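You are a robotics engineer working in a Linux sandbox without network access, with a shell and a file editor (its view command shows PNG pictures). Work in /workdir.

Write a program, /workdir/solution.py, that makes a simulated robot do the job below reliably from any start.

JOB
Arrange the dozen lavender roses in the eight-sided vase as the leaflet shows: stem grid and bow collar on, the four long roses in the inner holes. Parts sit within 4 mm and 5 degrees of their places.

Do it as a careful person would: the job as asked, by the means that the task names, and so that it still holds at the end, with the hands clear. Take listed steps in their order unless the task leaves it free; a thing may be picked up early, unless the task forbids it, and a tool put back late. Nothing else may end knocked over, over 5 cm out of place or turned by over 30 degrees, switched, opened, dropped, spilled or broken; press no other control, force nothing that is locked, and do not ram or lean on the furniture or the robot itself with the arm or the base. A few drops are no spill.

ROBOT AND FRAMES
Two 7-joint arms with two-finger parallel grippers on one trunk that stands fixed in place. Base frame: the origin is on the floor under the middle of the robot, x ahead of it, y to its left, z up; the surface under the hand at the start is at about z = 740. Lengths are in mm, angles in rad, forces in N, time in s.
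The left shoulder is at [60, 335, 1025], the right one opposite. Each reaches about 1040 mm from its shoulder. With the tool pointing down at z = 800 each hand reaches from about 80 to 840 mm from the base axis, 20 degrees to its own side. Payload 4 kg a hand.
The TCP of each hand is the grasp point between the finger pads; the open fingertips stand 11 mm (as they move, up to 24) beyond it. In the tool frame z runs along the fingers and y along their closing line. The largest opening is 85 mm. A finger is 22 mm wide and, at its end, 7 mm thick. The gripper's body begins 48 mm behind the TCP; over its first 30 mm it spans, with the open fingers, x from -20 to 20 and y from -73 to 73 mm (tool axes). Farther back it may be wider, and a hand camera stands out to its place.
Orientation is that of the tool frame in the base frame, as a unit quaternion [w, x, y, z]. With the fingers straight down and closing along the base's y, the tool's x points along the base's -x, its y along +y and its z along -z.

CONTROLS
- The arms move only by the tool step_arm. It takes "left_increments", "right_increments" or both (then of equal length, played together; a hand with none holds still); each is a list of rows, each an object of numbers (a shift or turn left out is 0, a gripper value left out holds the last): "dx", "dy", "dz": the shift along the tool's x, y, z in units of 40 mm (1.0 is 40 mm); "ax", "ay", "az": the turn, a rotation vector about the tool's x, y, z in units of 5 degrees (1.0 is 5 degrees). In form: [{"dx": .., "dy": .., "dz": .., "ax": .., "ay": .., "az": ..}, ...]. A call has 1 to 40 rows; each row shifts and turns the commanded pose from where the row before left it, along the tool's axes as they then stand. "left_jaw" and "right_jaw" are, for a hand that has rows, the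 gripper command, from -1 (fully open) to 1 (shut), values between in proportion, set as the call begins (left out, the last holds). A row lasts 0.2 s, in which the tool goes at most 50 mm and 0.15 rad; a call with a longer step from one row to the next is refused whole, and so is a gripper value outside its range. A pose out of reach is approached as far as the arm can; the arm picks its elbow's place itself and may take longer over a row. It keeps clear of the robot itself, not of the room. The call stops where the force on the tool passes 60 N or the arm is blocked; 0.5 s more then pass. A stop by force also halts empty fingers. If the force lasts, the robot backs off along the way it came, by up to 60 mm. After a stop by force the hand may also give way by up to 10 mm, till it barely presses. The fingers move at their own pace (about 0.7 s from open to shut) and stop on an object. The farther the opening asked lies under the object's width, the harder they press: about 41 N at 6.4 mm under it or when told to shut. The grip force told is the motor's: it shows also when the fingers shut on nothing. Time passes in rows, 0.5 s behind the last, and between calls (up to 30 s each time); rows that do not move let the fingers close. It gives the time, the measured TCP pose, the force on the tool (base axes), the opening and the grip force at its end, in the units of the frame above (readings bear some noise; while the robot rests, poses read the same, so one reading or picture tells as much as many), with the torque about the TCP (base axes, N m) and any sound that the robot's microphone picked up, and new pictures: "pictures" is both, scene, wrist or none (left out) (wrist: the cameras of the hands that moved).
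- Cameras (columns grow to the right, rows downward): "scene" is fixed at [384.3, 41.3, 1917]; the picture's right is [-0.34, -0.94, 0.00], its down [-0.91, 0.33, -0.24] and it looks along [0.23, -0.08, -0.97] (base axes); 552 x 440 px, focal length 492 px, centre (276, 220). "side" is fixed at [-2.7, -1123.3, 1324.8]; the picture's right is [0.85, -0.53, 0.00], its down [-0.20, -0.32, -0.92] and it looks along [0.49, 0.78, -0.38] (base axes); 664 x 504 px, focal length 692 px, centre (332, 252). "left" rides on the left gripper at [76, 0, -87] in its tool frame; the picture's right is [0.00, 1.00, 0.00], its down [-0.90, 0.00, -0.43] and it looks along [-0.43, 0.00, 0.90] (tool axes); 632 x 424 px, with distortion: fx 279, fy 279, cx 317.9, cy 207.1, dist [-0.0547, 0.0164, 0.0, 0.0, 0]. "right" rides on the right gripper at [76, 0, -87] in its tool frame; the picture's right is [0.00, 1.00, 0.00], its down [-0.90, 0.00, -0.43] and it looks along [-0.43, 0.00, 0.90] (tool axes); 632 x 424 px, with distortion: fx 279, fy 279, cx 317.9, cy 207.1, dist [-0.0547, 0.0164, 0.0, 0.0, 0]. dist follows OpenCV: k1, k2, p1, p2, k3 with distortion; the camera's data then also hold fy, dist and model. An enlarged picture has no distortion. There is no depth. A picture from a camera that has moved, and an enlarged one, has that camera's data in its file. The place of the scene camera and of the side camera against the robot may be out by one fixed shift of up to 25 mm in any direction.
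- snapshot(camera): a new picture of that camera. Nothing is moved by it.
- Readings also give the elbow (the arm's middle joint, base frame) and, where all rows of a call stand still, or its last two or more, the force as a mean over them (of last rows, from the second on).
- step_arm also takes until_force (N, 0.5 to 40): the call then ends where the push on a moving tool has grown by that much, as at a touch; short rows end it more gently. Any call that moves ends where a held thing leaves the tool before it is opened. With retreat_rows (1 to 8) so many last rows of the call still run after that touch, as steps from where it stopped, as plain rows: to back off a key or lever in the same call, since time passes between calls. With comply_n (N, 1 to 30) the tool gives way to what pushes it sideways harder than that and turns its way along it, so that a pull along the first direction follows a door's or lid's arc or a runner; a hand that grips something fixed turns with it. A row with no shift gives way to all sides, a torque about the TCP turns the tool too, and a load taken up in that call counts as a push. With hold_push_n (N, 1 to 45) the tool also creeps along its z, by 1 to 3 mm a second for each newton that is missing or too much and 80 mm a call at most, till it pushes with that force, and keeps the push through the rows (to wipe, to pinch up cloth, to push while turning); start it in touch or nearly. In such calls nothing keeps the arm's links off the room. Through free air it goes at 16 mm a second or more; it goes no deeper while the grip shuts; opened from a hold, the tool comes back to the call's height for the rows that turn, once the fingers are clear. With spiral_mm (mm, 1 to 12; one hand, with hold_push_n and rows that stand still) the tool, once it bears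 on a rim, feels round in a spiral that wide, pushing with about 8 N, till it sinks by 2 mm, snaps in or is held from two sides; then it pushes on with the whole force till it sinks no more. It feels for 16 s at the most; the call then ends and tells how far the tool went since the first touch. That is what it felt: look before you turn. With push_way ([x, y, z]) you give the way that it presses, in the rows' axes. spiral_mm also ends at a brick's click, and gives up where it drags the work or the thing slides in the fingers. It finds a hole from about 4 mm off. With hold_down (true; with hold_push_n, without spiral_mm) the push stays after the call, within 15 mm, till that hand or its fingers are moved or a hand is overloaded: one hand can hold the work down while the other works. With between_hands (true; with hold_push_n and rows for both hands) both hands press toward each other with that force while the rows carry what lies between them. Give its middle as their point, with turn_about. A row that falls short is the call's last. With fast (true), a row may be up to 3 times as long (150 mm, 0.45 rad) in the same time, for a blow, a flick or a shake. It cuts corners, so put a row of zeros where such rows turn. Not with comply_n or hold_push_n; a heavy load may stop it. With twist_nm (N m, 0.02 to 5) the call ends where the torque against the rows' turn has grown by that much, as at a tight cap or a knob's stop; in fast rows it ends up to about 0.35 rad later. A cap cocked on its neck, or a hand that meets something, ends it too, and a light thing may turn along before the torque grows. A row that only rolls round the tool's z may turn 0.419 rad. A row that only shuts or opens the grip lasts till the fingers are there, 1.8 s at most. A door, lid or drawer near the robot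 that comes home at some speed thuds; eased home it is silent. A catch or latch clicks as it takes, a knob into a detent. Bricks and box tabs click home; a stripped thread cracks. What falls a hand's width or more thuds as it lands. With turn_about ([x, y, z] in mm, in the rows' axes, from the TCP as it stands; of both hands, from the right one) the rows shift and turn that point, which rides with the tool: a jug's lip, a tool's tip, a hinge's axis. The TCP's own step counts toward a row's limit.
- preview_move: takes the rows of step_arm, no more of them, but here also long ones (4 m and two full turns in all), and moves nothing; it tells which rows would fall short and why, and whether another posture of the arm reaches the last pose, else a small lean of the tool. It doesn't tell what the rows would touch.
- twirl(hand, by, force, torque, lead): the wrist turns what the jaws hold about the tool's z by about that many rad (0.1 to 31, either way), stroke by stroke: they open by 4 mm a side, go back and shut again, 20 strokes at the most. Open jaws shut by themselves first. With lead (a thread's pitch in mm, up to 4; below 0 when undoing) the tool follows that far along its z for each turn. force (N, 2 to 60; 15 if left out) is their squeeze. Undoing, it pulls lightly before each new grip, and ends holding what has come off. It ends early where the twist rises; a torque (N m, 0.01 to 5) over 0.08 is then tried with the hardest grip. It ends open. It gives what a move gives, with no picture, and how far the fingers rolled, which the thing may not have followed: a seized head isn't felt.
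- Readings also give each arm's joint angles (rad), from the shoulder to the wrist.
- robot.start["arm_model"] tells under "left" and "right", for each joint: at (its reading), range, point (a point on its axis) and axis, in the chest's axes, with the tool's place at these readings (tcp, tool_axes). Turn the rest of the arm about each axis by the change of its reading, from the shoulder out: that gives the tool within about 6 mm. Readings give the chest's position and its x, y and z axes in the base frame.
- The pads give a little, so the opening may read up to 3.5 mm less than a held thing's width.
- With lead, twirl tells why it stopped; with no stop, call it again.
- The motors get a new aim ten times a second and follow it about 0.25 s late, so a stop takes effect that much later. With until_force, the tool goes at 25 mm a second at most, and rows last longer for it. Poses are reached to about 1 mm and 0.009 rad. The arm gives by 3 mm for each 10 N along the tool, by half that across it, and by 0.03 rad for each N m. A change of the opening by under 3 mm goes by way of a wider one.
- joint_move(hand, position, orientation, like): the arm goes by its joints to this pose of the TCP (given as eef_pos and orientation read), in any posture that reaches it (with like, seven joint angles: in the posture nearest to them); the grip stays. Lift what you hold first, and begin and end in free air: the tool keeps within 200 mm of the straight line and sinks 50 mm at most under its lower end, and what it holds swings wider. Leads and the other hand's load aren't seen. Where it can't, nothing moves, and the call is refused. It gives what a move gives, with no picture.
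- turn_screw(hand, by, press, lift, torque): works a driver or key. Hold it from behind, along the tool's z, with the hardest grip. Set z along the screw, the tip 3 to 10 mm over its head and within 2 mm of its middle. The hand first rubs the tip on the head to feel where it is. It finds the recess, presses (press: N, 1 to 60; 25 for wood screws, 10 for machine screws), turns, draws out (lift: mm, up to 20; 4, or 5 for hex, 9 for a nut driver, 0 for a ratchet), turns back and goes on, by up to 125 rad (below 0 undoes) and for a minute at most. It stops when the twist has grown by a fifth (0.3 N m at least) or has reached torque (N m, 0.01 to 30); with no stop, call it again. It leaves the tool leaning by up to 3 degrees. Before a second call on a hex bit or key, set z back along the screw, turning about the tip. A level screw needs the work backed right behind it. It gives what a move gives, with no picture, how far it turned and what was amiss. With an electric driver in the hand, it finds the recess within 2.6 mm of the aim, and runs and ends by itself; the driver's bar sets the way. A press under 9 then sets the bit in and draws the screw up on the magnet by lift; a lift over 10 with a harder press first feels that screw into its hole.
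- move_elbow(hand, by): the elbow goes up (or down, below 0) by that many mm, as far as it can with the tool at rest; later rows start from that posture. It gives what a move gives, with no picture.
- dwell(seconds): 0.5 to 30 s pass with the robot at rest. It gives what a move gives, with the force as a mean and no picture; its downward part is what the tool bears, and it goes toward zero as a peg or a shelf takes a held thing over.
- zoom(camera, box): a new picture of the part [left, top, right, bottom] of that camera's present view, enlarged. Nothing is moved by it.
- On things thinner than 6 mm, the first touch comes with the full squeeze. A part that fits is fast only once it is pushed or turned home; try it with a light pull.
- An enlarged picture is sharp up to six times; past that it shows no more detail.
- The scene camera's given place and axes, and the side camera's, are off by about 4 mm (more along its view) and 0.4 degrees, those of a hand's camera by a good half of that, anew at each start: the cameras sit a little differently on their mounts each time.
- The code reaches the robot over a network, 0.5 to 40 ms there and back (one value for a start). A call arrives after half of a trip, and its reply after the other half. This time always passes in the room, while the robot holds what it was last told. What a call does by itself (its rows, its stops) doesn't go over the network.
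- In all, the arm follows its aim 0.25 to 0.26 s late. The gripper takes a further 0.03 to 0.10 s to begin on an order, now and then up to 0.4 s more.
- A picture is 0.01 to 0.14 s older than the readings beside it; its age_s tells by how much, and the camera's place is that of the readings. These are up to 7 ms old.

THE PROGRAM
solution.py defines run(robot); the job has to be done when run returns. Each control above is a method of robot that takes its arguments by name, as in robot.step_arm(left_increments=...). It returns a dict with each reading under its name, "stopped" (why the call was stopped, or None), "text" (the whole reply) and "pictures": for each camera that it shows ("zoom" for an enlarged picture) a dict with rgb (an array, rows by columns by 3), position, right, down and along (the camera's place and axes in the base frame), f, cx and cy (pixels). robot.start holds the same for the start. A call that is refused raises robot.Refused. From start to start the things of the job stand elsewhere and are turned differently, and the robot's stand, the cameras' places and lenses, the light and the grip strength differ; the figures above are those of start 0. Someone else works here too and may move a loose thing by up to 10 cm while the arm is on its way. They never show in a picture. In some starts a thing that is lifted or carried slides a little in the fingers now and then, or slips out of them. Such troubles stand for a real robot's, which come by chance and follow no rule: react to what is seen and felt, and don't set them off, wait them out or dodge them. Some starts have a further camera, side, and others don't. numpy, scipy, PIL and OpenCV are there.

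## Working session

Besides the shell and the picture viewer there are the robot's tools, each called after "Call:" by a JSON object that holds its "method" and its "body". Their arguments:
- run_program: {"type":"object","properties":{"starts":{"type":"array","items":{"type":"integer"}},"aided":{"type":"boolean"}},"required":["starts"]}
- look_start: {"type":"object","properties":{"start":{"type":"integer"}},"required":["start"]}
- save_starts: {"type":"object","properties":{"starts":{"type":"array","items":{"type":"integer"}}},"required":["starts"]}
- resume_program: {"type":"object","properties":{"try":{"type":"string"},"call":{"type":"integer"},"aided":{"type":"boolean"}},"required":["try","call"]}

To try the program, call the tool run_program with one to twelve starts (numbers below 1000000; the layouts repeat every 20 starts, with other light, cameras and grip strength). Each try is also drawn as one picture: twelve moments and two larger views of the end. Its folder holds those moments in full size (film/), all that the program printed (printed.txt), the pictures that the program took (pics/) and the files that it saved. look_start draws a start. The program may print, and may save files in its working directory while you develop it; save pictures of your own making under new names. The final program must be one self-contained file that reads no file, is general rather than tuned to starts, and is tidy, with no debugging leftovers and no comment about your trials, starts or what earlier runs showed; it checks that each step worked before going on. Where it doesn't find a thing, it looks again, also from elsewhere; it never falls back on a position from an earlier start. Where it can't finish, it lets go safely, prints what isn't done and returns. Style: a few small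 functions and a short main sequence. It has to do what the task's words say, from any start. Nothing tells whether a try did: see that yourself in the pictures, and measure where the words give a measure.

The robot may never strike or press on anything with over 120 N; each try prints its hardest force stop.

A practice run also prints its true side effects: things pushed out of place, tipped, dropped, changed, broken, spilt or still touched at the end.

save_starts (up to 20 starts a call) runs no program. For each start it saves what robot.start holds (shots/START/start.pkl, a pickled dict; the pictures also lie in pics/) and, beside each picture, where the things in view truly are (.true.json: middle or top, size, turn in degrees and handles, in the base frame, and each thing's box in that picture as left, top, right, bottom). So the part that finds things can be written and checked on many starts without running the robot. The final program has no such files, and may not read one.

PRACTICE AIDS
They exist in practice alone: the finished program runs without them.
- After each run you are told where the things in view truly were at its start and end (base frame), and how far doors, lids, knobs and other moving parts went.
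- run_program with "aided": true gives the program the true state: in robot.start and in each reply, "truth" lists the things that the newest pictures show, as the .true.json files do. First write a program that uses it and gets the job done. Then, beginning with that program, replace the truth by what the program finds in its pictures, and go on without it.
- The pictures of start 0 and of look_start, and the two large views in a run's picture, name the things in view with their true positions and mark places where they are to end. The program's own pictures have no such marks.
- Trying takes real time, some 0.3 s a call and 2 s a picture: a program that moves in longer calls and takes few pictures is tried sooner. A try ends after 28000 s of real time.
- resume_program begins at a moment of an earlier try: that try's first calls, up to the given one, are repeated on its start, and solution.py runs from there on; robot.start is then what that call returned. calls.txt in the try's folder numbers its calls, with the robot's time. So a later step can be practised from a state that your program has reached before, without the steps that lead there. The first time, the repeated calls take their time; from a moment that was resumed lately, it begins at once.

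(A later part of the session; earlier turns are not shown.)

```bash
cd /workdir && cat src/e_job.py
```

```text
# ---------------------------------------------------------------- the work cell

# Upright cylinders (x, y, radius, bottom, top) to keep out of. The room's are given from the vase.
TRUNK = [[60, 330, 55, 0, 980], [60, -330, 55, 0, 980], [-20, 0, 45, 0, 2500]]
ROOM = np.array([[9520, 0, 9000, 0, 2500]]                                            # wall and sill
                + [[470, y, 110, 0, 1030] for y in range(-140, 200, 80)]              # leaflet
                + [[x, 660, 110, 0, 1030] for x in range(-230, 130, 80)], float)      # neighbouring leaflet
VASE_BODY = np.array([[0, 0, 62, 0, 120], [0, 0, 72, 120, 180], [0, 0, 84, 180, 235]])
DEPTH = 187.0                   # from a hole's mouth to the floor of the vase


class Cell:
    """The robot, and what is known of the arrangement so far."""

    def __init__(self, robot):
        self.robot, self.state = robot, robot.start
        self.arms = {1: Arm(self, "left"), -1: Arm(self, "right")}
        between_hands = np.mean([place(arm.pose) for arm in self.arms.values()], 0)
        between_hands[2] = TABLE + VASE.height
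        self.crown = VASE       # what shows at the top of the vase; top is its pose
        self.top = max((match_part(arm.lens, VASE, between_hands, 350) for arm in self.arms.values()),
                       key=lambda entry: entry[0])[1]
        self.middle = np.r_[place(self.top)[:2], TABLE]
        self.planted = set()
        self.setbacks = 0       # in the present step

    def lead_arm(self):
        """The arm that holds something; else the arms take turns as setbacks mount."""
        turn_of = self.arms[1 if self.setbacks % 4 < 2 else -1]
        return turn_of.other if turn_of.other.holding() else turn_of

    def rose_in(self, hole):
        length, mouth = HOLES[hole]
        return Rose(length, self.top @ mouth @ frame(-DEPTH * Z, Z, X))

    def posts(self):
        vase = VASE_BODY + np.r_[place(self.top)[:2], 0, TABLE, TABLE]
        return np.vstack([vase, TRUNK, ROOM + np.r_[self.middle[:2], 0, 0, 0]]
                         + [posts_around(self.rose_in(hole).balls(DEPTH + 20)) for hole in self.planted])


def aim_camera(arm, target, heading, tilt, distance):
    """Point the hand's camera at the target, about along that heading and that far tilted from straight down."""
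    swings = [swing for swing in range(-180, 180, 20) if abs(swing) * tilt <= 1500]
    arm.travel([(abs(swing) * tilt / 1000 + abs(tip) / 8 + abs(back) / 40,
                 [shift(target) @ turn(Z, heading + swing) @ turn(Y, -tilt - tip) @ DOWN @ turn(Z, 90)
                  @ shift(-(distance + back) * Z) @ inverse(CAMERA)])
                for swing, tip, back in product(swings, (0, 8, -8), (0, 40, -40))])
    if arm.reading("gripper_width") < 80 and not arm.holding():
        arm.jaws(85)


def park(arm):
    """Take the hand out of the other one's way."""
    spot = arm.cell.middle + [-60, arm.side * 440, 370]
    if norm(place(arm.pose) - spot) > 100:
        arm.travel([(abs(yaw) / 90 + ahead / 80, [shift(spot + ahead * X) @ turn(Z, arm.side * (yaw - 90)) @ DOWN])
                    for yaw, ahead in product((0, 45, -45, 90, -90), (0, 80))])


def overviews(arm, spots):
    """Pictures from above these spots of the table, given from its middle."""
    for x, y in spots:
        try:
            aim_camera(arm, arm.cell.middle + [x, y * arm.side, 0], 0, 0, 480)
        except Setback:
            continue
        yield arm.look()


def measure_part(arm, part, rough):
    """Look closely at a part that is about at this pose, and give its exact pose."""
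    aim_camera(arm, place(rough), -50 * arm.side, 50 if arm.cell.planted else 0, 280)
    pose, share = see_part(arm.look(place(rough)), part, rough)
    if share < 0.45:
        raise Setback(f"the {part.name} is not where it should be")
    return pose


def sightings(arm, part):
    """Matches of the part in ever more pictures of the table."""
    def match(view):
        return match_part(view, part, arm.cell.middle + part.height * Z, 450)

    at_once = [match(arm.look()), match(View(arm.cell.robot.snapshot(camera="scene")["pictures"]["scene"]))]
    yield from sorted(at_once, key=lambda entry: -entry[0])
    yield from map(match, overviews(arm, [(0, -50), (250, 0), (50, 250), (50, -300)]))


def seek_part(arm, part, last_seen=()):
    """Search for a part, first where it was last seen, and measure it."""
    park(arm.other)
    for rough in chain(last_seen, (pose for score, pose in sightings(arm, part) if score > 0.25)):
        with suppress(Setback):
            return measure_part(arm, part, rough)
    raise Setback(f"the {part.name} is not to be found")


def calibrate(cell):
    """From views of the grid, find how the hands' cameras sit and make the arms' readings agree."""
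    found = []
    for arm in (cell.arms[-1], cell.arms[1]):
        grid, views = seek_part(arm, GRID), []
        for heading, tilt, distance in ((-20, 35, 190), (20, 20, 180), (85, 15, 380), (135, 25, 230), (85, 60, 260)):
            aim_camera(arm, place(grid), -heading * arm.side, tilt, distance)
            views.append(arm.look(place(grid), 95))
        mount, grid, miss = fit_mount(views, [see_part(view, GRID, grid, ANYHOW)[0] for view in views])
        found.append(place(grid))
        if miss > 2 or norm(found[-1] - found[0]) > 6:
            raise Setback("the views of the grid disagree")
        arm.mount = mount
        arm.bias = np.r_[found[0][:2], TABLE + GRID.height] - found[-1]


def locate_vase(arm):
    cell = arm.cell
    cell.top = nearest_turn(seek_part(arm, cell.crown, [cell.top]), cell.crown.period, X, bearing(cell.top[:, 0]))


def stand_watch(arm):
    """Put the hand's camera where it sees the top of the vase and what the other hand brings there."""
    aim_camera(arm, place(arm.cell.top) + [-42, -156 * arm.side, 106], -38 * arm.side, 66, 330)


def check_vase(arm):
    """From its watch, the hand makes sure of the vase's place. Gives the pose that it sees the top in."""
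    cell = arm.cell
    seen, share = see_part(arm.look(place(cell.top), 70), cell.crown, cell.top)
    if share < 0.3 or not close_to(seen, cell.top, 7, 5):
        locate_vase(arm)
        raise Setback("the vase has been moved")
    return seen


def take(arm, grasp, opening, width):
    """Come down on a grasp, shut the jaws on something about that wide and lift it. Gives the pose it gripped in."""
    blocked = arm.glide(grasp, 25, touch=5) and place(arm.pose)[2] > place(grasp)[2] + 4
    if blocked or abs(arm.jaws(0) - width) > 3:
        arm.jaws(opening)
        arm.glide(behind(grasp, 110))
        raise Setback("the grasp missed")
    arm.source = arm.pose
    arm.glide(behind(grasp, 30), 40)
    arm.glide(behind(grasp, 130))
    return arm.source


def put_back(arm):
    """Lay the held thing down where it came from."""
    width = arm.reading("gripper_width")
    arm.travel([(0, [behind(arm.source, 130), arm.source])])
    arm.glide(arm.source, 25, touch=5)
    arm.release(width + 12)
    arm.glide(behind(arm.source, 130))


def check_hold(arm, name):
    if not arm.holding():
        raise Setback(f"the {name} slipped out")


# ---------------------------------------------------------------- grid and collar

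# Each grasp: its cost and its pose in the part's frame. On the rim, the camera had best be over the bow.
KNOB_GRASPS = [(0, shift((FINGERTIP + 3) * Z) @ turn(Z, yaw) @ DOWN) for yaw in range(0, 360, 15)]
RIM_GRASPS = [(abs(abs(angle) - 60) / 30 + ((angle > 0) == flip),
               turn(Z, angle) @ shift([0, 73, FINGERTIP - 10]) @ turn(Z, 180 * flip) @ DOWN)
              for angle, flip in product(np.arange(-127.5, 130, 15), (False, True))]


def pick_part(arm, part, pose, seat, grasps, width):
    """Lift the part by a grasp that also serves at its seat."""
    choices = [(cost + later, [above(pose @ grasp, 110), pose @ grasp]) for cost, grasp in grasps
               for later, _ in arm.postures_for([above(seat @ grasp, 100)], arm.cell.posts())[:1]]
    chosen = inverse(pose) @ arm.travel(choices)[1]
    arm.jaws(width + 12)
    arm.glide(above(pose @ chosen, 45))
    seen, share = fit_part([arm.look()], part, pose, SHIFTED, (6, 4, 3))
    if share < 0.25 or not close_to(seen, pose, 4, 1):
        arm.glide(above(arm.aim, 65))
        raise Setback(f"the {part.name} has been moved")
    arm.held = inverse(take(arm, pose @ chosen, width + 12, width)) @ pose
    ring = circle(60, 12, (0, 0, -part.height / 2))[:, 0]
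    arm.load = carry_balls(arm.held, np.c_[ring, [32] * 12])


def part_in_hand(arm, part):
    """The pose of a held part in the tool frame, as the cameras of both hands see it."""
    check_hold(arm, part.name)
    views = [arm.look(), arm.other.look(place(arm.pose @ arm.held))]
    slides = np.linspace(0, 1.5, 30)[:, None] * arm.random.normal(0, [3, 1, 3, 0.04, 0.07, 0.05], (30, 6))
    pose, share = max((fit_part(views, part, arm.pose @ nudge(slide) @ arm.held, ANYHOW) for slide in slides),
                      key=lambda entry: entry[1])
    if share < 0.25:
        raise Setback(f"the {part.name} sits badly in the fingers")
    return inverse(arm.pose) @ pose


def set_down(arm, part, seat, stop, opening):
    """Lower the held part onto its seat and let go, at a touch or that high over it. Gives its pose there."""
    aim_camera(arm.other, place(seat), 80 * arm.side, 58, 390)
    arm.travel([(0, [above(seat, height) @ inverse(arm.held) for height in (100, 50)])])
    check_vase(arm.other)
    arm.held = part_in_hand(arm, part)
    arm.glide(above(seat, 60) @ inverse(arm.held))
    arm.feed([above(seat, height) for height in (45, 30, 18, stop)], 6)
    arm.release(opening)
    arm.glide(above(arm.aim, 80))
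    park(arm.other)
    return measure_part(arm, part, seat)


def fit_grid(cell):
    def seat_for(grid):
        return nearest_turn(above(cell.top, MOUTHS.height - VASE.height), 45, X, bearing(grid[:, 0]))

    arm = cell.lead_arm()
    if not arm.holding():
        locate_vase(arm)
        grid = seek_part(arm, GRID)
        pick_part(arm, GRID, grid, seat_for(grid), KNOB_GRASPS, 17)
    seat = seat_for(arm.source @ arm.held)
    grid = set_down(arm, GRID, seat, -4, 45)
    if not close_to(grid, seat, 3, 3):
        pick_part(arm, GRID, grid, seat, KNOB_GRASPS, 17)
        raise Setback("the stem grid sat askew")
    cell.top, cell.crown = grid, MOUTHS


def fit_collar(cell):
    arm = cell.lead_arm()
    seat = nearest_turn(above(cell.top, 2.5), 90, -Y, 180)
    if not arm.holding():
        pick_part(arm, COLLAR, seek_part(arm, COLLAR), seat, RIM_GRASPS, 14.5)
    if not close_to(set_down(arm, COLLAR, seat, 4, 26), seat, 3.5, 4):
        print("the bow collar sits askew")


# ---------------------------------------------------------------- planting roses

ASIDE, HOVER = 160.0, 35.0      # a stem's end comes to its hole from this far out, this high over it
LEAST_REACH = DEPTH + 50        # a stem must reach this far out of the fingers


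def stem_grasp(rose, along, roll):
    """A grasp from above, that far from the cut end, with the fingertips just clear of the table."""
    point = carry(rose.pose, along * X)
    depth = np.clip(point[2] - TABLE - 2.5 - 0.3 * abs(roll), 4, 13)
    return frame(point, rose.pose[:3, 0], -Z) @ turn(X, roll) @ shift((depth - FINGERTIP) * Z)


def grasp_options(arm, roses, length):
    """The ways to take a rose of this length: (cost, rose, distance from its cut end, roll of the hand)."""
    best = 385 if length == LONG else 305
    for rose in roses:
        if rose.length != length:
            continue
        aside = (carry(rose.pose, best * X) - place(arm.cell.top))[1] * arm.side
        askew = abs(rose.pose[1, 0])                        # such a one would lie on top of the others
        for along in np.r_[best, length - LEAFY - 18:120:-35]:
            gap = min([other.gap(carry(rose.pose, along * X)) for other in roses if other is not rose] + [24])
            cost = abs(aside) / 100 + 9 * (aside < 0) - 5 * askew + (24 - gap) / 2 + abs(along - best) / 40
            for roll in (0, 12, -12, 24, -24):
                yield cost + abs(roll) / 10 + 9 * (along < LEAST_REACH), rose, along, roll


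def seek_rose(arm, length):
    """Search the table for a rose of this length and go over it. Gives the rose and how to take it."""
    cell = arm.cell
    aim_camera(arm, cell.middle + [80, 320 * arm.side, 0], 90 * arm.side, 20, 470)
    for view in chain([arm.look()], overviews(arm, [(0, 280), (250, 280), (80, 480), (-230, 80), (280, 50)])):
        options = list(grasp_options(arm, find_roses(view, cell.middle), length))
        choices = [(cost, [behind(stem_grasp(*how), back) for back in (120, 60, 0)]) for cost, *how in options]
        if choices:
            stand_watch(arm.other)
            chosen = arm.travel(choices)
            return next(option[1:] for option, choice in zip(options, choices) if choice[1] is chosen)
        park(arm.other)
    raise Setback("a rose is not to be found")


def pick_rose(arm, length):
    """Lift a rose of this length by its stem."""
    rose, along, roll = seek_rose(arm, length)
    arm.jaws(19)
    arm.glide(behind(arm.aim, -70))
    stem = trace_stem(arm.look(), rose.pose @ shift((along - 120) * X), 150, 4)
    if stem is None:
        arm.glide(behind(arm.aim, 70))
        raise Setback("the rose has been moved")
    rose = Rose(length, stem @ shift(carry(inverse(stem), place(rose.pose))[0] * X))
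    grasp = stem_grasp(rose, along, roll)
    arm.glide(behind(grasp, 30))
    held = inverse(take(arm, grasp, 19, 6.3)) @ rose.pose
    arm.held = frame(place(held) * [1, 0, 1], held[:3, 0] * [1, 0, 1], -Z)
    arm.load = Rose(length, arm.held).balls()
    if along < LEAST_REACH:
        arm.source = shift(100 * arm.side * Y) @ arm.source
        put_back(arm)
        raise Setback("the rose lay too near the vase")


def measure_rose(arm, length):
    """Let the other hand's camera tell how the rose sits in the fingers."""
    check_hold(arm, "rose")
    expected, reach = arm.held, -place(arm.held)[0]
    stem = trace_stem(arm.other.look(), arm.pose @ expected @ turn(X, 90), reach, 25)
    if stem is None or abs(norm(place(stem) - place(arm.pose)) - reach) > 30:
        put_back(arm)
        raise Setback("the rose sat badly in the fingers")
    arm.held = inverse(arm.pose) @ stem @ turn(X, -90)
    arm.load = Rose(length, arm.held).balls()
    if not close_to(arm.held, expected, 60, 7):
        raise Setback("the rose has turned in the fingers")


def feed_stem(arm, bore):
    """Feed the hovering stem down the x axis of a bore. Tells whether it reached the floor; else it hovers again."""
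    def shows(start):
        return stem_shows(arm.other.look(carry(bore, 40 * X), 80), bore, start)

    if not shows(HOVER + 10):
        return False
    try:
        touched = arm.feed([bore @ shift(height * X) for height in (20, 6, -20, -DEPTH - 25)], 4.5)
    except Setback:
        touched = False
    if touched and place(inverse(bore) @ arm.pose @ arm.held)[0] < 20 - DEPTH or not arm.holding():
        return True
    arm.glide(bore @ shift(HOVER * X) @ inverse(arm.held), 50)
    return False


def insert_rose(arm, hole):
    """Bring the held rose over its hole, stand it in the vase and let go."""
    cell, (length, mouth) = arm.cell, HOLES[hole]

    def stem(height, out):
        return frame(carry(cell.top @ mouth, height * Z), (cell.top @ mouth)[:3, 2], out)

    choices = []
    for heading in arm.side * np.arange(55, 140, 7):
        out = carry(turn(Z, heading), X)
        poses = [stem(height, out) @ inverse(arm.held) for height in np.linspace(HOVER, -DEPTH, 5)]
        cost = abs(wrap(heading - bearing((cell.top @ mouth)[:, 0]))) / 40
        choices.append((cost, [shift(ASIDE * out) @ poses[0]] + poses))
    outside, hover = arm.travel(choices)[:2]
    out = unit(place(outside) - place(hover))
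    cell.top = check_vase(arm.other)
    measure_rose(arm, length)
    arm.glide(stem(HOVER, out) @ inverse(arm.held))
    if not feed_stem(arm, stem(0, out)):
        arm.glide(shift(ASIDE * out + 15 * Z) @ arm.aim)
        raise Setback("the stem did not go down its hole")
    arm.release(18)
    cell.planted.add(hole)
    arm.glide(shift(ASIDE * out) @ arm.aim)


def plant_rose(cell, hole):
    arm = cell.arms[side_of(cell, hole)]
    if arm.holding():
        stand_watch(arm.other)
    elif hole not in cell.planted:
        pick_rose(arm, HOLES[hole][0])
    if hole not in cell.planted:
        insert_rose(arm, hole)
    if not stem_shows(arm.other.look(place(cell.top) + 30 * Z, 80), cell.rose_in(hole).pose, DEPTH + 20):
        cell.planted.remove(hole)
        raise Setback("the rose does not stand in its hole")


def side_of(cell, hole):
    return 1 if wrap(bearing((cell.top @ HOLES[hole][1])[:3, 0]) + 5) > 0 else -1


def planting_order(cell):
    """Long roses first; on each side first the holes that the hand must reach past their neighbours."""
    def rank(hole):
        length, mouth = HOLES[hole]
        ahead, aside = (cell.top @ mouth)[:2, 0]
        return -length, side_of(cell, hole) * (-1 if length == LONG else 1), abs(aside) - 0.2 * ahead
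    return sorted(range(len(HOLES)), key=rank)


# ---------------------------------------------------------------- the job

def persist(step, cell, *details):
    """Try a step till it works out, or pass its last setback on."""
    for cell.setbacks in range(8):
        try:
            return step(cell, *details)
        except (Setback, cell.robot.Refused) as setback:
            trouble = setback
    raise Setback(trouble)


def withdraw(cell, arm):
    if arm.holding():
        put_back(arm)
    park(arm)


def run(robot):
    cell = Cell(robot)
    persist(calibrate, cell)
    persist(fit_grid, cell)
    persist(fit_collar, cell)
    for hole in planting_order(cell):
        persist(plant_rose, cell, hole)
    for arm in cell.arms.values():
        persist(withdraw, cell, arm)
```

```bash
cd /workdir && cat t13.py dv.py build.sh src/z_dev.py sim.py brief.sh log.sh
```

```text
from dv import *
import os,time,re
def seq(run):
    return [(int(os.path.basename(f)[:3]),os.path.basename(f)[4:-4]) for f in sorted(glob.glob(f'runs/{run}/pics/*.png'))]
def P(s):
    v=[float(x) for x in re.findall(r'-?\d+\.\d*',s)]; p=shift(v[:3]); p[:3,:3]=Rotation.from_euler('ZYX',v[3:6],degrees=True).as_matrix(); return p
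cases=[]
for run in('025_start3','025_start0','025_start12','022_start1'):
    S=seq(run); st=state(run); T=[(b,c) for a,b,c in zip(S,S[1:],S[2:]) if a[1]==c[1]=='zoom' and c[0]-a[0]==2 and b[1] in('left','right')]
    L=[l for l in open(f'runs/{run}/printed.txt') if 'part_in_hand' in l]
    for k,((b,c),l) in enumerate(zip(T[:2],L)):
        sd=1 if b[1]=='left' else -1; V=[view(run,b[0],sd,st),view(run,c[0],-sd,st)]; tool=shift(st['arms'][sd][0])@V[0].given@inverse(CAMERA)
        part=COLLAR if 'collar' in l else GRID
        if 'SETBACK' in l: held=shift([0,0,27])@turn(Z,180)@turn(X,180)
        else:
            h=P(l.split('->')[1]); held=min((inverse(g) for _,g in (KNOB_GRASPS if part is GRID else RIM_GRASPS)),key=lambda g:np.abs(g-h)[:3,:3].sum()+np.abs(g-h)[:3,3].sum()/50)
        cases.append((run,part,V,tool,held))
        if 'SETBACK' in l: break
if __name__=='__main__':
  for run,part,V,tool,held in cases:
    r=np.random.default_rng(0); t=time.time(); R=[]
    for a in sorted(np.arange(-42,42,1.),key=abs):
        p0=tool@shift(r.normal([0,0,12],[3,0,3])*1)@turn(Y,a)@shift(-12*Z)@held
        p,s=fit_part(V[:1],part,p0,ANYHOW,(20,12,7,5,4)); R.append((s,p))
    R.sort(key=lambda e:-e[0]); p2,s2=fit_part(V,part,R[0][1],ANYHOW)
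    print(run,part.name,np.array([e[0] for e in R[:30:3]]),round(time.time()-t),'\n   prior',f(held),'own',f(inverse(tool)@R[0][1]),'both',f(inverse(tool)@p2),round(s2,2))
from lib import *
from vis import load
import pickle,glob
from PIL import Image
np.set_printoptions(precision=2,suppress=True,linewidth=200)
def f(v): return None if v is None else f"<{place(v)} {np.round(Rotation.from_matrix(v[:3, :3]).as_euler('ZYX', degrees=True), 2)}>"
def state(run): return pickle.load(open(sorted(glob.glob(f'runs/{run}*/state*.pkl'))[-1],'rb'))
def view(run,i,side,st=None):
    st=st or state(run); p=load(glob.glob(f'runs/{run}*/pics/{i:03d}_*.png')[0]); v=View(p,*st['arms'][side][:2]) if side else View(p); v.rgb=p['rgb']; return v
def draw(v,*sets,scale=1):
    im=cv2.resize(v.rgb,None,fx=scale,fy=scale,interpolation=cv2.INTER_CUBIC)
    for P,c in zip(sets,[(255,255,0),(255,0,0),(0,255,255)]):
        for u in (v.pixels(P)+.5)*scale-.5:
            if 0<=u[0]<im.shape[1]-1 and 0<=u[1]<im.shape[0]-1: im[int(u[1]):int(u[1])+2,int(u[0]):int(u[0])+2]=c
    return im
def save(ims,cols=2,name='/tmp/m.png'):
    h=max(i.shape[0] for i in ims);w=max(i.shape[1] for i in ims);o=np.zeros((-(-len(ims)//cols)*h,cols*w,3),np.uint8)
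    for k,i in enumerate(ims): o[k//cols*h:k//cols*h+i.shape[0],k%cols*w:k%cols*w+i.shape[1]]=i
    Image.fromarray(o).save(name)
#!/bin/bash
# ./build.sh [dev [stop_step [state.pkl]]]
cd /workdir; cat src/[a-y]_*.py > solution.py; cp solution.py lib.py
if [ "$1" = dev ]; then
  echo "_STOP = ${2:-99}; _RESUME = '$([ -n "$3" ] && base64 -w0 $3)'" >> solution.py
  cat src/z_dev.py >> solution.py
fi
python3 -c "import solution"


# ======================= DEV HOOKS
import time as _time, functools as _ft
np.set_printoptions(precision=1, suppress=True, linewidth=200)
_G = {}
def _fmt(v):
    if isinstance(v, np.ndarray) and v.shape == (4, 4):
        return f"<{place(v)} {np.round(Rotation.from_matrix(v[:3, :3]).as_euler('ZYX', degrees=True), 1)}>"
    if isinstance(v, Rose): return f"Rose{v.length:.0f}{_fmt(v.pose)}"
    if isinstance(v, (Arm, Part)): return v.name
    if isinstance(v, tuple): return '(' + ' '.join(map(_fmt, v)) + ')'
    if isinstance(v, (float, np.floating)): return f"{v:.2f}"
    if isinstance(v, (list, View, Cell, range)) or callable(v): return ''
    return str(v)
def _t(): return f"{_G['cell'].state['time']:.0f}/{_G['spy'].n}" if 'cell' in _G else ''
def _truth():
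    new = []
    for t in _G['cell'].state.get('truth') or []:
        k = (t['name'][:5], *t['centre'], t['yaw'], t['tilt'])
        if not any(o[0] == k[0] and max(abs(a - b) for a, b in zip(o[1:4], k[1:4])) < 2.5 for o in _G.setdefault('seen', [])):
            _G['seen'].append(k); new.append(k)
    if new and _G['spy'].n > 3: print('      TRUE', ' '.join('%s(%d,%d,%d y%d t%d)' % k for k in new))
def _wrap(name, args=True):
    f = globals().get(name)
    if f is None: return
    def g(*a, **k):
        if _G.get('quiet'): return f(*a, **k)
        try:
            _G['quiet'] = name in ('part_in_hand', 'see_part'); r = f(*a, **k); _G['quiet'] = False
        except Setback as e:
            _G['quiet'] = False
            print(_t(), name, 'SETBACK', e); _truth(); raise
        print(_t(), name, ' '.join(_fmt(x) for x in a if args or not isinstance(x, (np.ndarray, Rose, tuple))), '->', _fmt(r), flush=True)
        if 'cell' in _G: _truth()
        return r
    globals()[name] = g
for _n in 'match_part see_part fit_mount fit_part take seek_rose insert_rose stem_shows put_back'.split(): _wrap(_n, False)
for _n in 'part_in_hand'.split(): _wrap(_n)
_mr = measure_rose
def measure_rose(arm, length):
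    try: _mr(arm, length)
    finally: print(_t(), 'held', _fmt(arm.held))
_init = Cell.__init__
import pickle as _pk, base64 as _b64
def _ci(self, robot):
    if _RESUME:
        d = _pk.loads(_b64.b64decode(_RESUME))
        st = dict(d['start']); st.update(robot.start); st['pictures'] = {h: robot.snapshot(camera=h)['pictures'][h] for h in d['cams']}
        robot.start = st; robot.n += d['n']; _G['skip'] = _G['done'] = d['done']
    _init(self, robot); _G['cell'] = self
    if _RESUME:
        self.top, self.middle, self.planted, self.crown = d['top'], d['middle'], d['planted'], VASE if d['done'] < 2 else MOUTHS
        for k, a in self.arms.items(): a.bias, a.mount, a.aim = d['arms'][k]
    _truth()
_persist = persist
def persist(step, c, *a, **k):
    if _G.get('skip'): _G['skip'] -= 1; return
    if _G.get('done', 0) >= _STOP: raise SystemExit
    st = c.robot.start
    _pk.dump(dict(start={k: st[k] for k in ('arm_model', 'chest axes', 'chest position')}, cams=list(st['pictures']), n=c.robot.n, done=_G.setdefault('done', 0), top=c.top, middle=c.middle, planted=c.planted,
                  arms={k: (a.bias, a.mount, a.aim) for k, a in c.arms.items()}), open(f"state{_G['done']:02d}_{c.robot.n}.pkl", 'wb'))
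    print('=====', _t(), 'step', _G['done'], step.__name__, _fmt(a), _fmt(c.top))
    def g(c, *a):
        try: return step(c, *a)
        except Setback as e: print(_t(), '!!!!! SETBACK', e); raise
    r = _persist(g, c, *a, **k); _G['done'] += 1
    return r
Cell.__init__ = _ci
_glide = Arm.glide
def _gl(self, pose, speed=100, touch=None):
    r = _glide(self, pose, speed, touch)
    if touch: print('   ', _t(), 'glide touch', r, place(self.pose), 'left', place(self.pose) - place(pose), 'F', self.reading('wrist_force'), 'w', self.reading('gripper_width'))
    if r and norm(place(self.pose) - place(pose)) > 45:
        print('    JAM', _t()); c = self.cell; self.look(); self.other.look(place(c.top), 70)
        for cam in ('scene', 'side'):
            if cam in c.robot.start['pictures']:
                u = View(c.robot.start['pictures'][cam]).pixels(place(self.pose) + 100 * Z); w = 110
                try: c.robot.zoom(camera=cam, box=np.clip([u - w, u + w], 0, [552, 440]).astype(int).ravel().tolist())
                except c.robot.Refused: pass
    return r
Arm.glide = _gl
class _Spy:
    def __init__(s, r): s.r, s.start, s.Refused, s.n = r, r.start, r.Refused, 0
    def __getattr__(s, n):
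        def f(**k):
            try: o = getattr(s.r, n)(**k)
            except s.Refused as e: print('   REFUSED', n, e); raise
            s.n += 1
            for l in o['text'].split('\n'):
                if l.startswith('heard'): print('   ', o['time'], s.n, n, l)
            for h in ('left', 'right'):
                w, was = o.get(h + '_gripper_width'), _G.get('w' + h, 85)
                if w is not None and abs(w - was) > 1.8:
                    _G['w' + h] = w
                    if h + '_jaw' not in k: print('    WIDTH', o['time'], s.n, n, h, was, '->', w, o[h + '_eef_pos'])
            if o['stopped'] and 'as was asked' not in o['stopped']: print('    STOP', o['time'], s.n, n, o['stopped'])
            return o
        return f
_run = run
def run(robot):
    _G['spy'] = _Spy(robot); t0 = _time.time()
    try: _run(_G['spy'])
    except SystemExit: pass
    except Setback as e: print('GAVE UP', e)
    finally:
        c = _G['cell']
        print('mounts', [(a.name, a.bias, _fmt(a.mount)) for a in c.arms.values()], 'real', round(_time.time() - t0), 'cpu', round(_time.process_time()))
        if 'side' in _G['spy'].start['pictures']: robot.snapshot(camera='side')
        print('END', ' '.join('%s(%d,%d,%d y%d t%d)' % (t['name'][:5], *t['centre'], t['yaw'], t['tilt']) for t in robot.snapshot(camera='scene').get('truth') or []))
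        print('\n' * 2600)
"""kinematic dry run with fake vision: python3 sim.py first last [seed]"""
import os; os.environ['OMP_NUM_THREADS']=os.environ['OPENBLAS_NUM_THREADS']='1'
import sys,json,time,traceback,numpy as np,lib,cv2
cv2.setNumThreads(1)
from lib import *
from mock import Mock
np.set_printoptions(precision=2,suppress=True,linewidth=200)
def truth(n): return json.load(open(f'shots/{n}/pics/000_scene.true.json'))['things']
class World(Mock):
    def __init__(s,n,seed):
        Mock.__init__(s,n); T=truth(n); r=np.random.default_rng([seed,n]); s.cell=None
        v=[t for t in T if 'vase' in t['name']][0]; s.v=np.r_[v['centre'][:2],0.]
        s.P={'vase':shift(s.v+940*Z)@turn(Z,v['yaw']),'stem grid':shift(s.v+[-158,0,782])@turn(Z,-68),'bow collar':shift(s.v+[180,0,770.4])@turn(Z,90)}
        s.R=[Rose(SHORT,shift(s.v+[-232,y*k,743.5])@turn(Y,-2.5)) for y in(118,178,238,328) for k in(1,-1)]+[Rose(LONG,shift(s.v+[496,y*k,743.5])@turn(Z,180)@turn(Y,-1.8)) for y in(283,372) for k in(1,-1)]
        if seed:
            for k,sg in(('stem grid',-1),('bow collar',1)): s.P[k]=shift([sg*r.uniform(0,50),r.uniform(-45,45),0])@s.P[k]@turn(Z,r.normal(0,8))
            s.P['vase']=shift(np.r_[r.uniform(-25,25,2),0])@s.P['vase']@turn(Z,r.uniform(-22,22))
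            for R in s.R:
                if r.random()<.3: R.pose=shift(np.r_[r.uniform(-90,90),r.uniform(-25,25),0])@R.pose
        s.hold={'left':None,'right':None}
    def step_arm(s,**k):
        st=Mock.step_arm(s,**k); st['stopped']=None
        for h in s.hold:
            if h+'_jaw' in k:
                arm=s.cell.arms[1 if h=='left' else -1]; w=(1-k[h+'_jaw'])*42.5; p=place(arm.pose)
                if w<1 and not s.hold[h]:
                    c=[(norm(p-place(s.P['stem grid'])-27*Z),'stem grid',17),(abs(norm(p-place(s.P['bow collar']))-73),'bow collar',14.3)]+[(norm(carry(inverse(R.pose),p)[1:])-20,i,6.2) for i,R in enumerate(s.R)]
                    d,o,ww=min(c,key=lambda e:e[0])
                    if d<10: w=ww; s.hold[h]=(o,inverse(arm.pose)@s.get(o))
                elif s.hold[h]: s.sync(); s.hold[h]=None
                st[h+'_gripper_width']=w
            if h+'_increments' in k and 'until_force' in k and s.hold[h] and isinstance(s.hold[h][0],int):
                s.sync()
                if place(s.R[s.hold[h][0]].pose)[2]<762: st['stopped']='as was asked'
        return st
    def joint_move(s,**k): s.st['stopped']=None; return Mock.joint_move(s,**k)
    def get(s,o): return s.P[o] if isinstance(o,str) else s.R[o].pose
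    def sync(s):
        s.cell.state=s.st
        for h,e in s.hold.items():
            if e:
                p=s.cell.arms[1 if h=='left' else -1].pose@e[1]
                if isinstance(e[0],str): s.P[e[0]]=p
                else: s.R[e[0]].pose=p
    def part(s,part):
        s.sync(); n='stem grid' if part is MOUTHS else part.name; p=s.P[n].copy()
        if n!='vase' and p[2,3]>900 and not any(e and e[0]==n for e in s.hold.values()): p[2,3]=946 if n=='stem grid' else 948.5; s.P[n]=p
        return p
class FV:
    def __init__(s,pose): s.pose=s.given=pose
def dry(a,hook=None):
    n,seed=a; W=World(n,seed); lib.match_part=match_part; c=W.cell=lib.Cell(W); log=[]
    lib.Arm.look=lambda self,*a,**k: FV(self.pose@CAMERA)
    lib.match_part=lambda v,part,near,span:(.7,W.part(part))
    lib.see_part=lambda v,part,rough,*a:(W.part(part) if part is COLLAR else nearest_turn(W.part(part),part.period,X,bearing(rough[:,0])),.9)
    lib.fit_part=lambda v,part,rough,*a:lib.see_part(v,part,rough)
    lib.fit_mount=lambda v,g:(np.eye(4),g[0],0)
    lib.find_roses=lambda v,m:[R for R in W.R if abs(R.pose[2,0])<.3]
    lib.trace_stem=lambda v,plane,*a:plane
    lib.stem_shows=lambda *a:True
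    if hook: hook(W,c)
    t0=time.process_time()
    P=lib.persist; I=[0]
    def persist(step,c,*a):
        def g(c,*a):
            try: return step(c,*a)
            except Setback as e:
                log.append(f"{I[0]}:{str(e)[4:30]}@"+'>'.join(f.name for f in traceback.extract_tb(e.__traceback__)[-3:-1])); raise
        P(g,c,*a); I[0]+=1
    lib.persist=persist; lib.Cell=lambda r:c
    try: lib.run(W)
    except Setback: log.append('GAVE UP')
    return f"{n}/{seed} {W.v[:2]} t={W.st['time']} cpu={time.process_time()-t0:.0f} "+' | '.join(f'{e} x{log.count(e)}' for e in dict.fromkeys(log))
if __name__=='__main__':
    from multiprocessing import Pool
    with Pool(maxtasksperchild=1) as p:
        for r in p.imap(dry,[(int(n),int(s)) for s in sys.argv[2].split(',') for n in sys.argv[1].split(',')]): print(r,flush=True)
#!/bin/bash
# brief.sh NNN : setbacks, stops and sounds of each start of a run
for d in /workdir/runs/$1*; do echo "## $(basename $d)"; awk '/^=====/{s=$4} /!!!!!|JAM|WIDTH|STOP|heard|REFUSED|GAVE|Error|askew|ot done/{print "["s"] "$0} /^mounts/{print "   "$(NF-3),$(NF-2),$(NF-1),$NF}' $d/printed.txt | cut -c1-150 | uniq -c; tail -1 $d/calls.txt; done
#!/bin/bash
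grep -v -e '^$' -e '^\.\.\.' -e '^  *\(File\|~\)' -e 'vase 350' /workdir/runs/$1*/printed.txt | cut -c1-${2:-200}
```

```bash
cd /workdir; ./brief.sh 025; nproc
```

```text
## 025_start0
      1 [2] 164/85 !!!!! SETBACK the left arm finds no clear way
      1 [2] 168/89 !!!!! SETBACK the left arm finds no clear way
      1 [2]    REFUSED joint_move it found no way there; nothing moved
      1 [8]    REFUSED joint_move it found no way there; nothing moved
      1 [12]    REFUSED joint_move it found no way there; nothing moved
      1    real 1852 cpu 83
502 920.5 s snapshot
## 025_start12
      1 [8]    REFUSED joint_move it found no way there; nothing moved
      1 [9] 575/322 !!!!! SETBACK the stem did not go down its hole
      1 [12]    REFUSED joint_move it found no way there; nothing moved
      1 [12] 791/437 !!!!! SETBACK the rose sat badly in the fingers
      1 [12]    REFUSED joint_move it found no way there; nothing moved
      1 [12] 848/468 !!!!! SETBACK the rose sat badly in the fingers
      1 [12] 897/494 !!!!! SETBACK the rose sat badly in the fingers
      1 [12] 942/519 !!!!! SETBACK the rose sat badly in the fingers
      1 [12]     WIDTH 964.2 533 step_arm left 5.9 -> 0.0 [523.9, 176.0, 800.8]
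      1 [12]     STOP 964.9 534 step_arm stopped in row 1 (left hand): the held thing left the tool; the commanded pose is now the measured one
      1 [12] 965/534 !!!!! SETBACK stopped in row 1 (left hand): the held thing left the tool; the commanded pose is now the measured one
      1    real 2283 cpu 91
641 1171.0 s snapshot
## 025_start3
      1 [1] 150/71 !!!!! SETBACK the stem grid sits badly in the fingers
      1 [1] 155/76 !!!!! SETBACK the stem grid sits badly in the fingers
      1 [1] 160/81 !!!!! SETBACK the stem grid sits badly in the fingers
      1 [1] 165/86 !!!!! SETBACK the stem grid sits badly in the fingers
      1 [1] 170/91 !!!!! SETBACK the stem grid sits badly in the fingers
      1 [1] 176/96 !!!!! SETBACK the stem grid sits badly in the fingers
      1 [1] 182/101 !!!!! SETBACK the stem grid sits badly in the fingers
      1 [1] 203/110 !!!!! SETBACK the stem grid sits badly in the fingers
      1 [1] GAVE UP the stem grid sits badly in the fingers
      1    real 415 cpu 57
112 206.0 s snapshot
2
```

```bash
cd /workdir && ./log.sh 025_start12 170 | sed -n '/step 9 /,/step 13 /p' | head -150; cat picof.py
```

```text
===== 537/299 step 9 plant_rose (8) <[452.6  -9.6 945.4] [22.6  0.   0. ]>
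550/305 seek_rose right 499.00 -> (Rose499<[ 209.6 -340.4  743.4] [ 0.5 -2.5  0. ]> 305.00 0)
    555/310 glide touch False [ 513.1 -337.8  767.8] left [-0.7  0.4 -0.2] F [ 0.4  0.2 -0.7] w 18.6
559/313 take right 19 6.30 -> <[ 513.3 -337.8  768. ] [   0.1   -2.6 -179.9]>
      TRUE short(468,-339,884 y0 t88)
570/318 see_part  grid on the vase -> (<[452.8  -9.7 945.3] [22.7  0.   0. ]> 0.80)
      TRUE short(389,-234,1242 y91 t8)
570/319 held <[-290.5    0.    12. ] [  0.   -0.1 180. ]>
573/321 stem_shows  45.00 -> False
      TRUE short(390,-79,1225 y90 t7)
575/322 insert_rose SETBACK the stem did not go down its hole
      TRUE short(390,-239,1239 y90 t7)
575/322 !!!!! SETBACK the stem did not go down its hole
577/325 see_part  grid on the vase -> (<[452.8  -9.6 945.3] [22.7  0.   0. ]> 0.80)
      TRUE short(390,-239,1224 y90 t7)
577/326 held <[-294.5    0.     3.9] [  0.   -0.5 180. ]>
580/328 stem_shows  45.00 -> True
      TRUE short(390,-73,1229 y90 t8)
    581/329 glide touch False [ 388.2  -80.7 1256.8] left [0.7 1.1 0.6] F [-0.5  0.2 -0.6] w 6.1
    582/330 glide touch False [ 389.   -81.1 1242. ] left [0.2 0.2 0.1] F [ 0.   0.1 -0.7] w 6.1
    584/331 glide touch False [ 392.   -77.7 1216.3] left [-0.   0.9 -0.1] F [-1.2  1.6 -1. ] w 6.1
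    592/332 glide touch True [ 407.9  -60.5 1050.1] left [-2.4 -0.6 23.7] F [-0.6  0.3  0.7] w 6.1
595/334 insert_rose right 8 -> None
      TRUE short(410,-51,1007 y91 t9)
595/335 stem_shows  207.00 -> True
===== 595/335 step 10 plant_rose (9) <[452.8  -9.6 945.3] [22.7  0.   0. ]>
640/352 seek_rose right 499.00 -> (Rose499<[ 223.1 -129.9  743.3] [-0.1 -2.6 -0. ]> 316.00 24)
    645/357 glide touch False [ 537.6 -134.2  772.5] left [-0.5  1.   0.2] F [ 0.3 -0.5 -0.2] w 19.0
649/360 take right 19 6.30 -> <[ 537.9 -134.3  772.6] [   0.1   -2.4 -155.9]>
      TRUE short(467,-182,874 y-3 t87)
658/364 see_part  grid on the vase -> (<[452.7  -9.8 945.6] [22.7  0.   0. ]> 0.74)
      TRUE short(453,-259,1228 y66 t8)
658/365 held <[-315.7    0.    17.7] [  0.    0.1 180. ]>
660/367 stem_shows  45.00 -> True
      TRUE short(453,-98,1228 y66 t8)
    662/368 glide touch False [ 453.3 -122.3 1275.8] left [0.3 0.4 0. ] F [-0.2  0.2 -0.4] w 6.0
    663/369 glide touch False [ 453.5 -121.7 1261.4] left [ 0.3 -0.1 -0.4] F [-0.2  0.4  0.3] w 6.0
    664/370 glide touch False [ 453.5 -117.8 1235.6] left [ 0.2  0.4 -0.6] F [-0.2 -0.9 -0.4] w 6.3
    672/371 glide touch True [ 453.2  -94.6 1069.1] left [-0.4 -2.2 22.9] F [-0.2  0.6  1.6] w 6.3
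675/373 insert_rose right 9 -> None
      TRUE short(452,-69,1007 y67 t9)
675/374 stem_shows  207.00 -> True
===== 675/374 step 11 plant_rose (11) <[452.7  -9.8 945.6] [22.7  0.   0. ]>
702/385 seek_rose left 499.00 -> (Rose499<[220.7 225.6 743.5] [ 0.3 -2.5 -0. ]> 305.00 0)
    708/390 glide touch False [524.8 227.7 768. ] left [-0.1 -0.1 -0. ] F [ 0.6 -0.2 -0.7] w 19.2
712/393 take left 19 6.30 -> <[524.8 227.8 768. ] [  0.   -2.4 179.9]>
      TRUE short(468,228,885 y5 t88)
721/398 see_part  grid on the vase -> (<[452.9  -9.7 945.4] [22.9  0.   0. ]> 0.77)
      TRUE short(598,138,1234 y-110 t8)
721/399 held <[-298.9   -0.    12.8] [  0.   -0.3 180. ]>
724/401 stem_shows  45.00 -> True
      TRUE short(540,-8,1228 y-110 t8)
    725/402 glide touch False [ 551.6    4.6 1261. ] left [0.3 0.4 0.4] F [ 0.8 -0.3 -0.4] w 5.7
    726/403 glide touch False [ 549.3    4.6 1246.9] left [0.  0.4 0.4] F [ 0.1  0.2 -0.1] w 5.7
    728/404 glide touch False [ 545.8    4.4 1220.4] left [-0.  -0.2 -0.2] F [0.7 0.  0.3] w 5.7
    736/405 glide touch True [ 522.6    3.7 1054.6] left [ 3.1 -0.8 23.9] F [-0.3  0.3  1.7] w 5.7
739/407 insert_rose left 11 -> None
      TRUE short(510,-9,1007 y-110 t8)
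739/408 stem_shows  207.00 -> True
===== 739/408 step 12 plant_rose (4) <[452.9  -9.7 945.4] [22.9  0.   0. ]>
753/414 seek_rose left 499.00 -> (Rose499<[220.7 169.5 743.5] [-0.5 -2.5  0. ]> 316.00 0)
    758/419 glide touch False [535.1 168.  768.4] left [-0.8  0.2 -0.1] F [ 0.1  0.  -0.4] w 18.5
762/422 take left 19 6.30 -> <[535.  168.1 768.1] [  0.2  -2.3 180. ]>
      TRUE short(470,167,885 y0 t87)
   REFUSED joint_move it found no way there; nothing moved
773/429 see_part  grid on the vase -> (<[453.1  -9.7 945.4] [22.8  0.   0. ]> 0.71)
      TRUE short(553,207,1234 y-104 t8)
    788/435 glide touch False [535.2 168.  768.2] left [ 0.2 -0.1  0.1] F [-0.2  0.  -0.2] w 6.1
791/437 put_back left -> None
791/437 held None
791/437 insert_rose SETBACK the rose sat badly in the fingers
791/437 !!!!! SETBACK the rose sat badly in the fingers
808/444 seek_rose left 499.00 -> (Rose499<[220.7 167.1 743.5] [-0.1 -2.5  0. ]> 305.00 0)
    813/449 glide touch False [524.4 168.1 767.8] left [-0.5  0.5 -0.2] F [ 0.7 -0.3 -0.7] w 18.9
817/452 take left 19 6.30 -> <[524.4 168.  767.9] [  0.3  -2.5 180. ]>
   REFUSED joint_move it found no way there; nothing moved
828/459 see_part  grid on the vase -> (<[452.7  -9.5 945.4] [22.8  0.   0. ]> 0.75)
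    845/466 glide touch False [525.2 168.  769.2] left [0.8 0.  1.3] F [ 0.1 -0.1 -1.1] w 6.1
848/468 put_back left -> None
848/468 held None
848/468 insert_rose SETBACK the rose sat badly in the fingers
848/468 !!!!! SETBACK the rose sat badly in the fingers
864/475 seek_rose left 499.00 -> (Rose499<[220.7 314.8 743.5] [ 0.6 -2.5  0. ]> 305.00 0)
    870/480 glide touch False [525.5 317.5 767.4] left [ 0.6 -0.4 -0.6] F [-0.4  0.3 -0.3] w 18.6
874/483 take left 19 6.30 -> <[525.6 317.4 767.5] [  0.2  -2.7 179.8]>
      TRUE short(468,315,884 y0 t88)
881/487 see_part  grid on the vase -> (<[452.9  -9.6 945.5] [22.9  0.   0. ]> 0.68)
    894/492 glide touch False [526.1 317.7 767.7] left [0.5 0.3 0.2] F [ 0.   0.6 -0.7] w 6.0
897/494 put_back left -> None
897/494 held None
897/494 insert_rose SETBACK the rose sat badly in the fingers
897/494 !!!!! SETBACK the rose sat badly in the fingers
908/499 seek_rose left 499.00 -> (Rose499<[220.3 165.5 743.6] [ 0.3 -2.5  0. ]> 305.00 -12)
    913/504 glide touch False [524.5 170.2 769.7] left [ 0.1 -0.3 -0.1] F [ 0.4 -0.3  0.3] w 19.1
917/507 take left 19 6.30 -> <[524.5 170.2 769.7] [  0.4  -2.3 168. ]>
      TRUE short(469,194,880 y1 t87)
926/512 see_part  grid on the vase -> (<[452.8  -9.5 945.6] [22.9  0.   0. ]> 0.69)
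      TRUE short(571,201,1235 y-99 t8)
    940/517 glide touch False [524.5 170.  770.1] left [ 0.  -0.2  0.4] F [0.  0.4 0.6] w 6.0
942/519 put_back left -> None
942/519 held None
942/519 insert_rose SETBACK the rose sat badly in the fingers
942/519 !!!!! SETBACK the rose sat badly in the fingers
957/526 seek_rose left 499.00 -> (Rose499<[222.7 162.2 743.5] [ 0.7 -2.5  0. ]> 305.00 -12)
    962/531 glide touch False [526.  169.9 770.1] left [-0.7  0.4  0.3] F [-1.5 -0.5  0.2] w 18.9
    WIDTH 964.2 533 step_arm left 5.9 -> 0.0 [523.9, 176.0, 800.8]
    STOP 964.9 534 step_arm stopped in row 1 (left hand): the held thing left the tool; the commanded pose is now the measured one
965/534 take SETBACK stopped in row 1 (left hand): the held thing left the tool; the commanded pose is now the measured one
965/534 !!!!! SETBACK stopped in row 1 (left hand): the held thing left the tool; the commanded pose is now the measured one
976/539 seek_rose left 499.00 -> (Rose499<[216.4 164.1 743.6] [ 0.7 -2.5  0. ]> 305.00 -12)
    981/544 glide touch False [521.1 171.5 769.9] left [ 0.7 -0.4  0.1] F [-0.5 -0.3 -0.9] w 19.1
985/547 take left 19 6.30 -> <[521.  171.5 769.7] [  1.1  -2.4 168. ]>
      TRUE short(465,194,882 y1 t87)
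993/551 see_part  grid on the vase -> (<[452.9  -9.5 945.6] [22.9  0.   0. ]> 0.76)
      TRUE short(534,211,1236 y-85 t8)
993/552 held <[-297.5   -0.    14.2] [  0.   -0.3 180. ]>
995/554 stem_shows  45.00 -> True
      TRUE short(514,54,1229 y-84 t8)
    996/555 glide touch False [ 519.7   71.8 1258.4] left [-0.4 -0.3  0. ] F [ 0.   0.2 -0.7] w 5.9
    997/556 glide touch False [ 519.2   70.4 1244.2] left [-0.8 -1.  -0.1] F [ 1.   0.1 -0.9] w 5.9
    999/557 glide touch False [ 518.1   70.  1219.1] left [0.  0.6 0.5] F [-0.3 -0.4  0.1] w 5.9
    1007/558 glide touch True [ 501.2   52.  1051.7] left [ 1.8  1.9 23.6] F [-0.8  0.1  0.8] w 6.2
1010/560 insert_rose left 4 -> None
      TRUE short(493,32,1007 y-85 t9)
1010/561 stem_shows  207.00 -> True
===== 1010/561 step 13 plant_rose (6) <[452.9  -9.5 945.6] [22.9  0.   0. ]>
```

```bash
cd /workdir && cat picof.py; sed -n '428,432p' runs/025_start12/calls.txt; cat > /tmp/p.py <<'E'
import sys,glob,os
def picof(run,call):
    L=[l.split() for l in open(f'runs/{run}/calls.txt')]
    k=sum(1 for l in L if l and l[0].isdigit() and int(l[0])<=call and l[3] in('snapshot','zoom'))
    return k
if __name__=='__main__':
    for c in sys.argv[2:]: k=picof(sys.argv[1],int(c)); print(c,glob.glob(f'runs/{sys.argv[1]}/pics/{k:03d}_*.png'))
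E
python3 /tmp/p.py 025_start12 430 460 488 513 552 399; ls runs/025_start12/pics | tail -4
```

```text
428 773.1 s joint_move
429 773.1 s zoom
430 773.3 s snapshot
431 775.9 s joint_move
432 778.2 s joint_move
430 []
460 []
488 []
513 ['runs/025_start12/pics/107_zoom.png']
552 []
399 []
699_side.json
699_side.png
700_scene.json
700_scene.png
```

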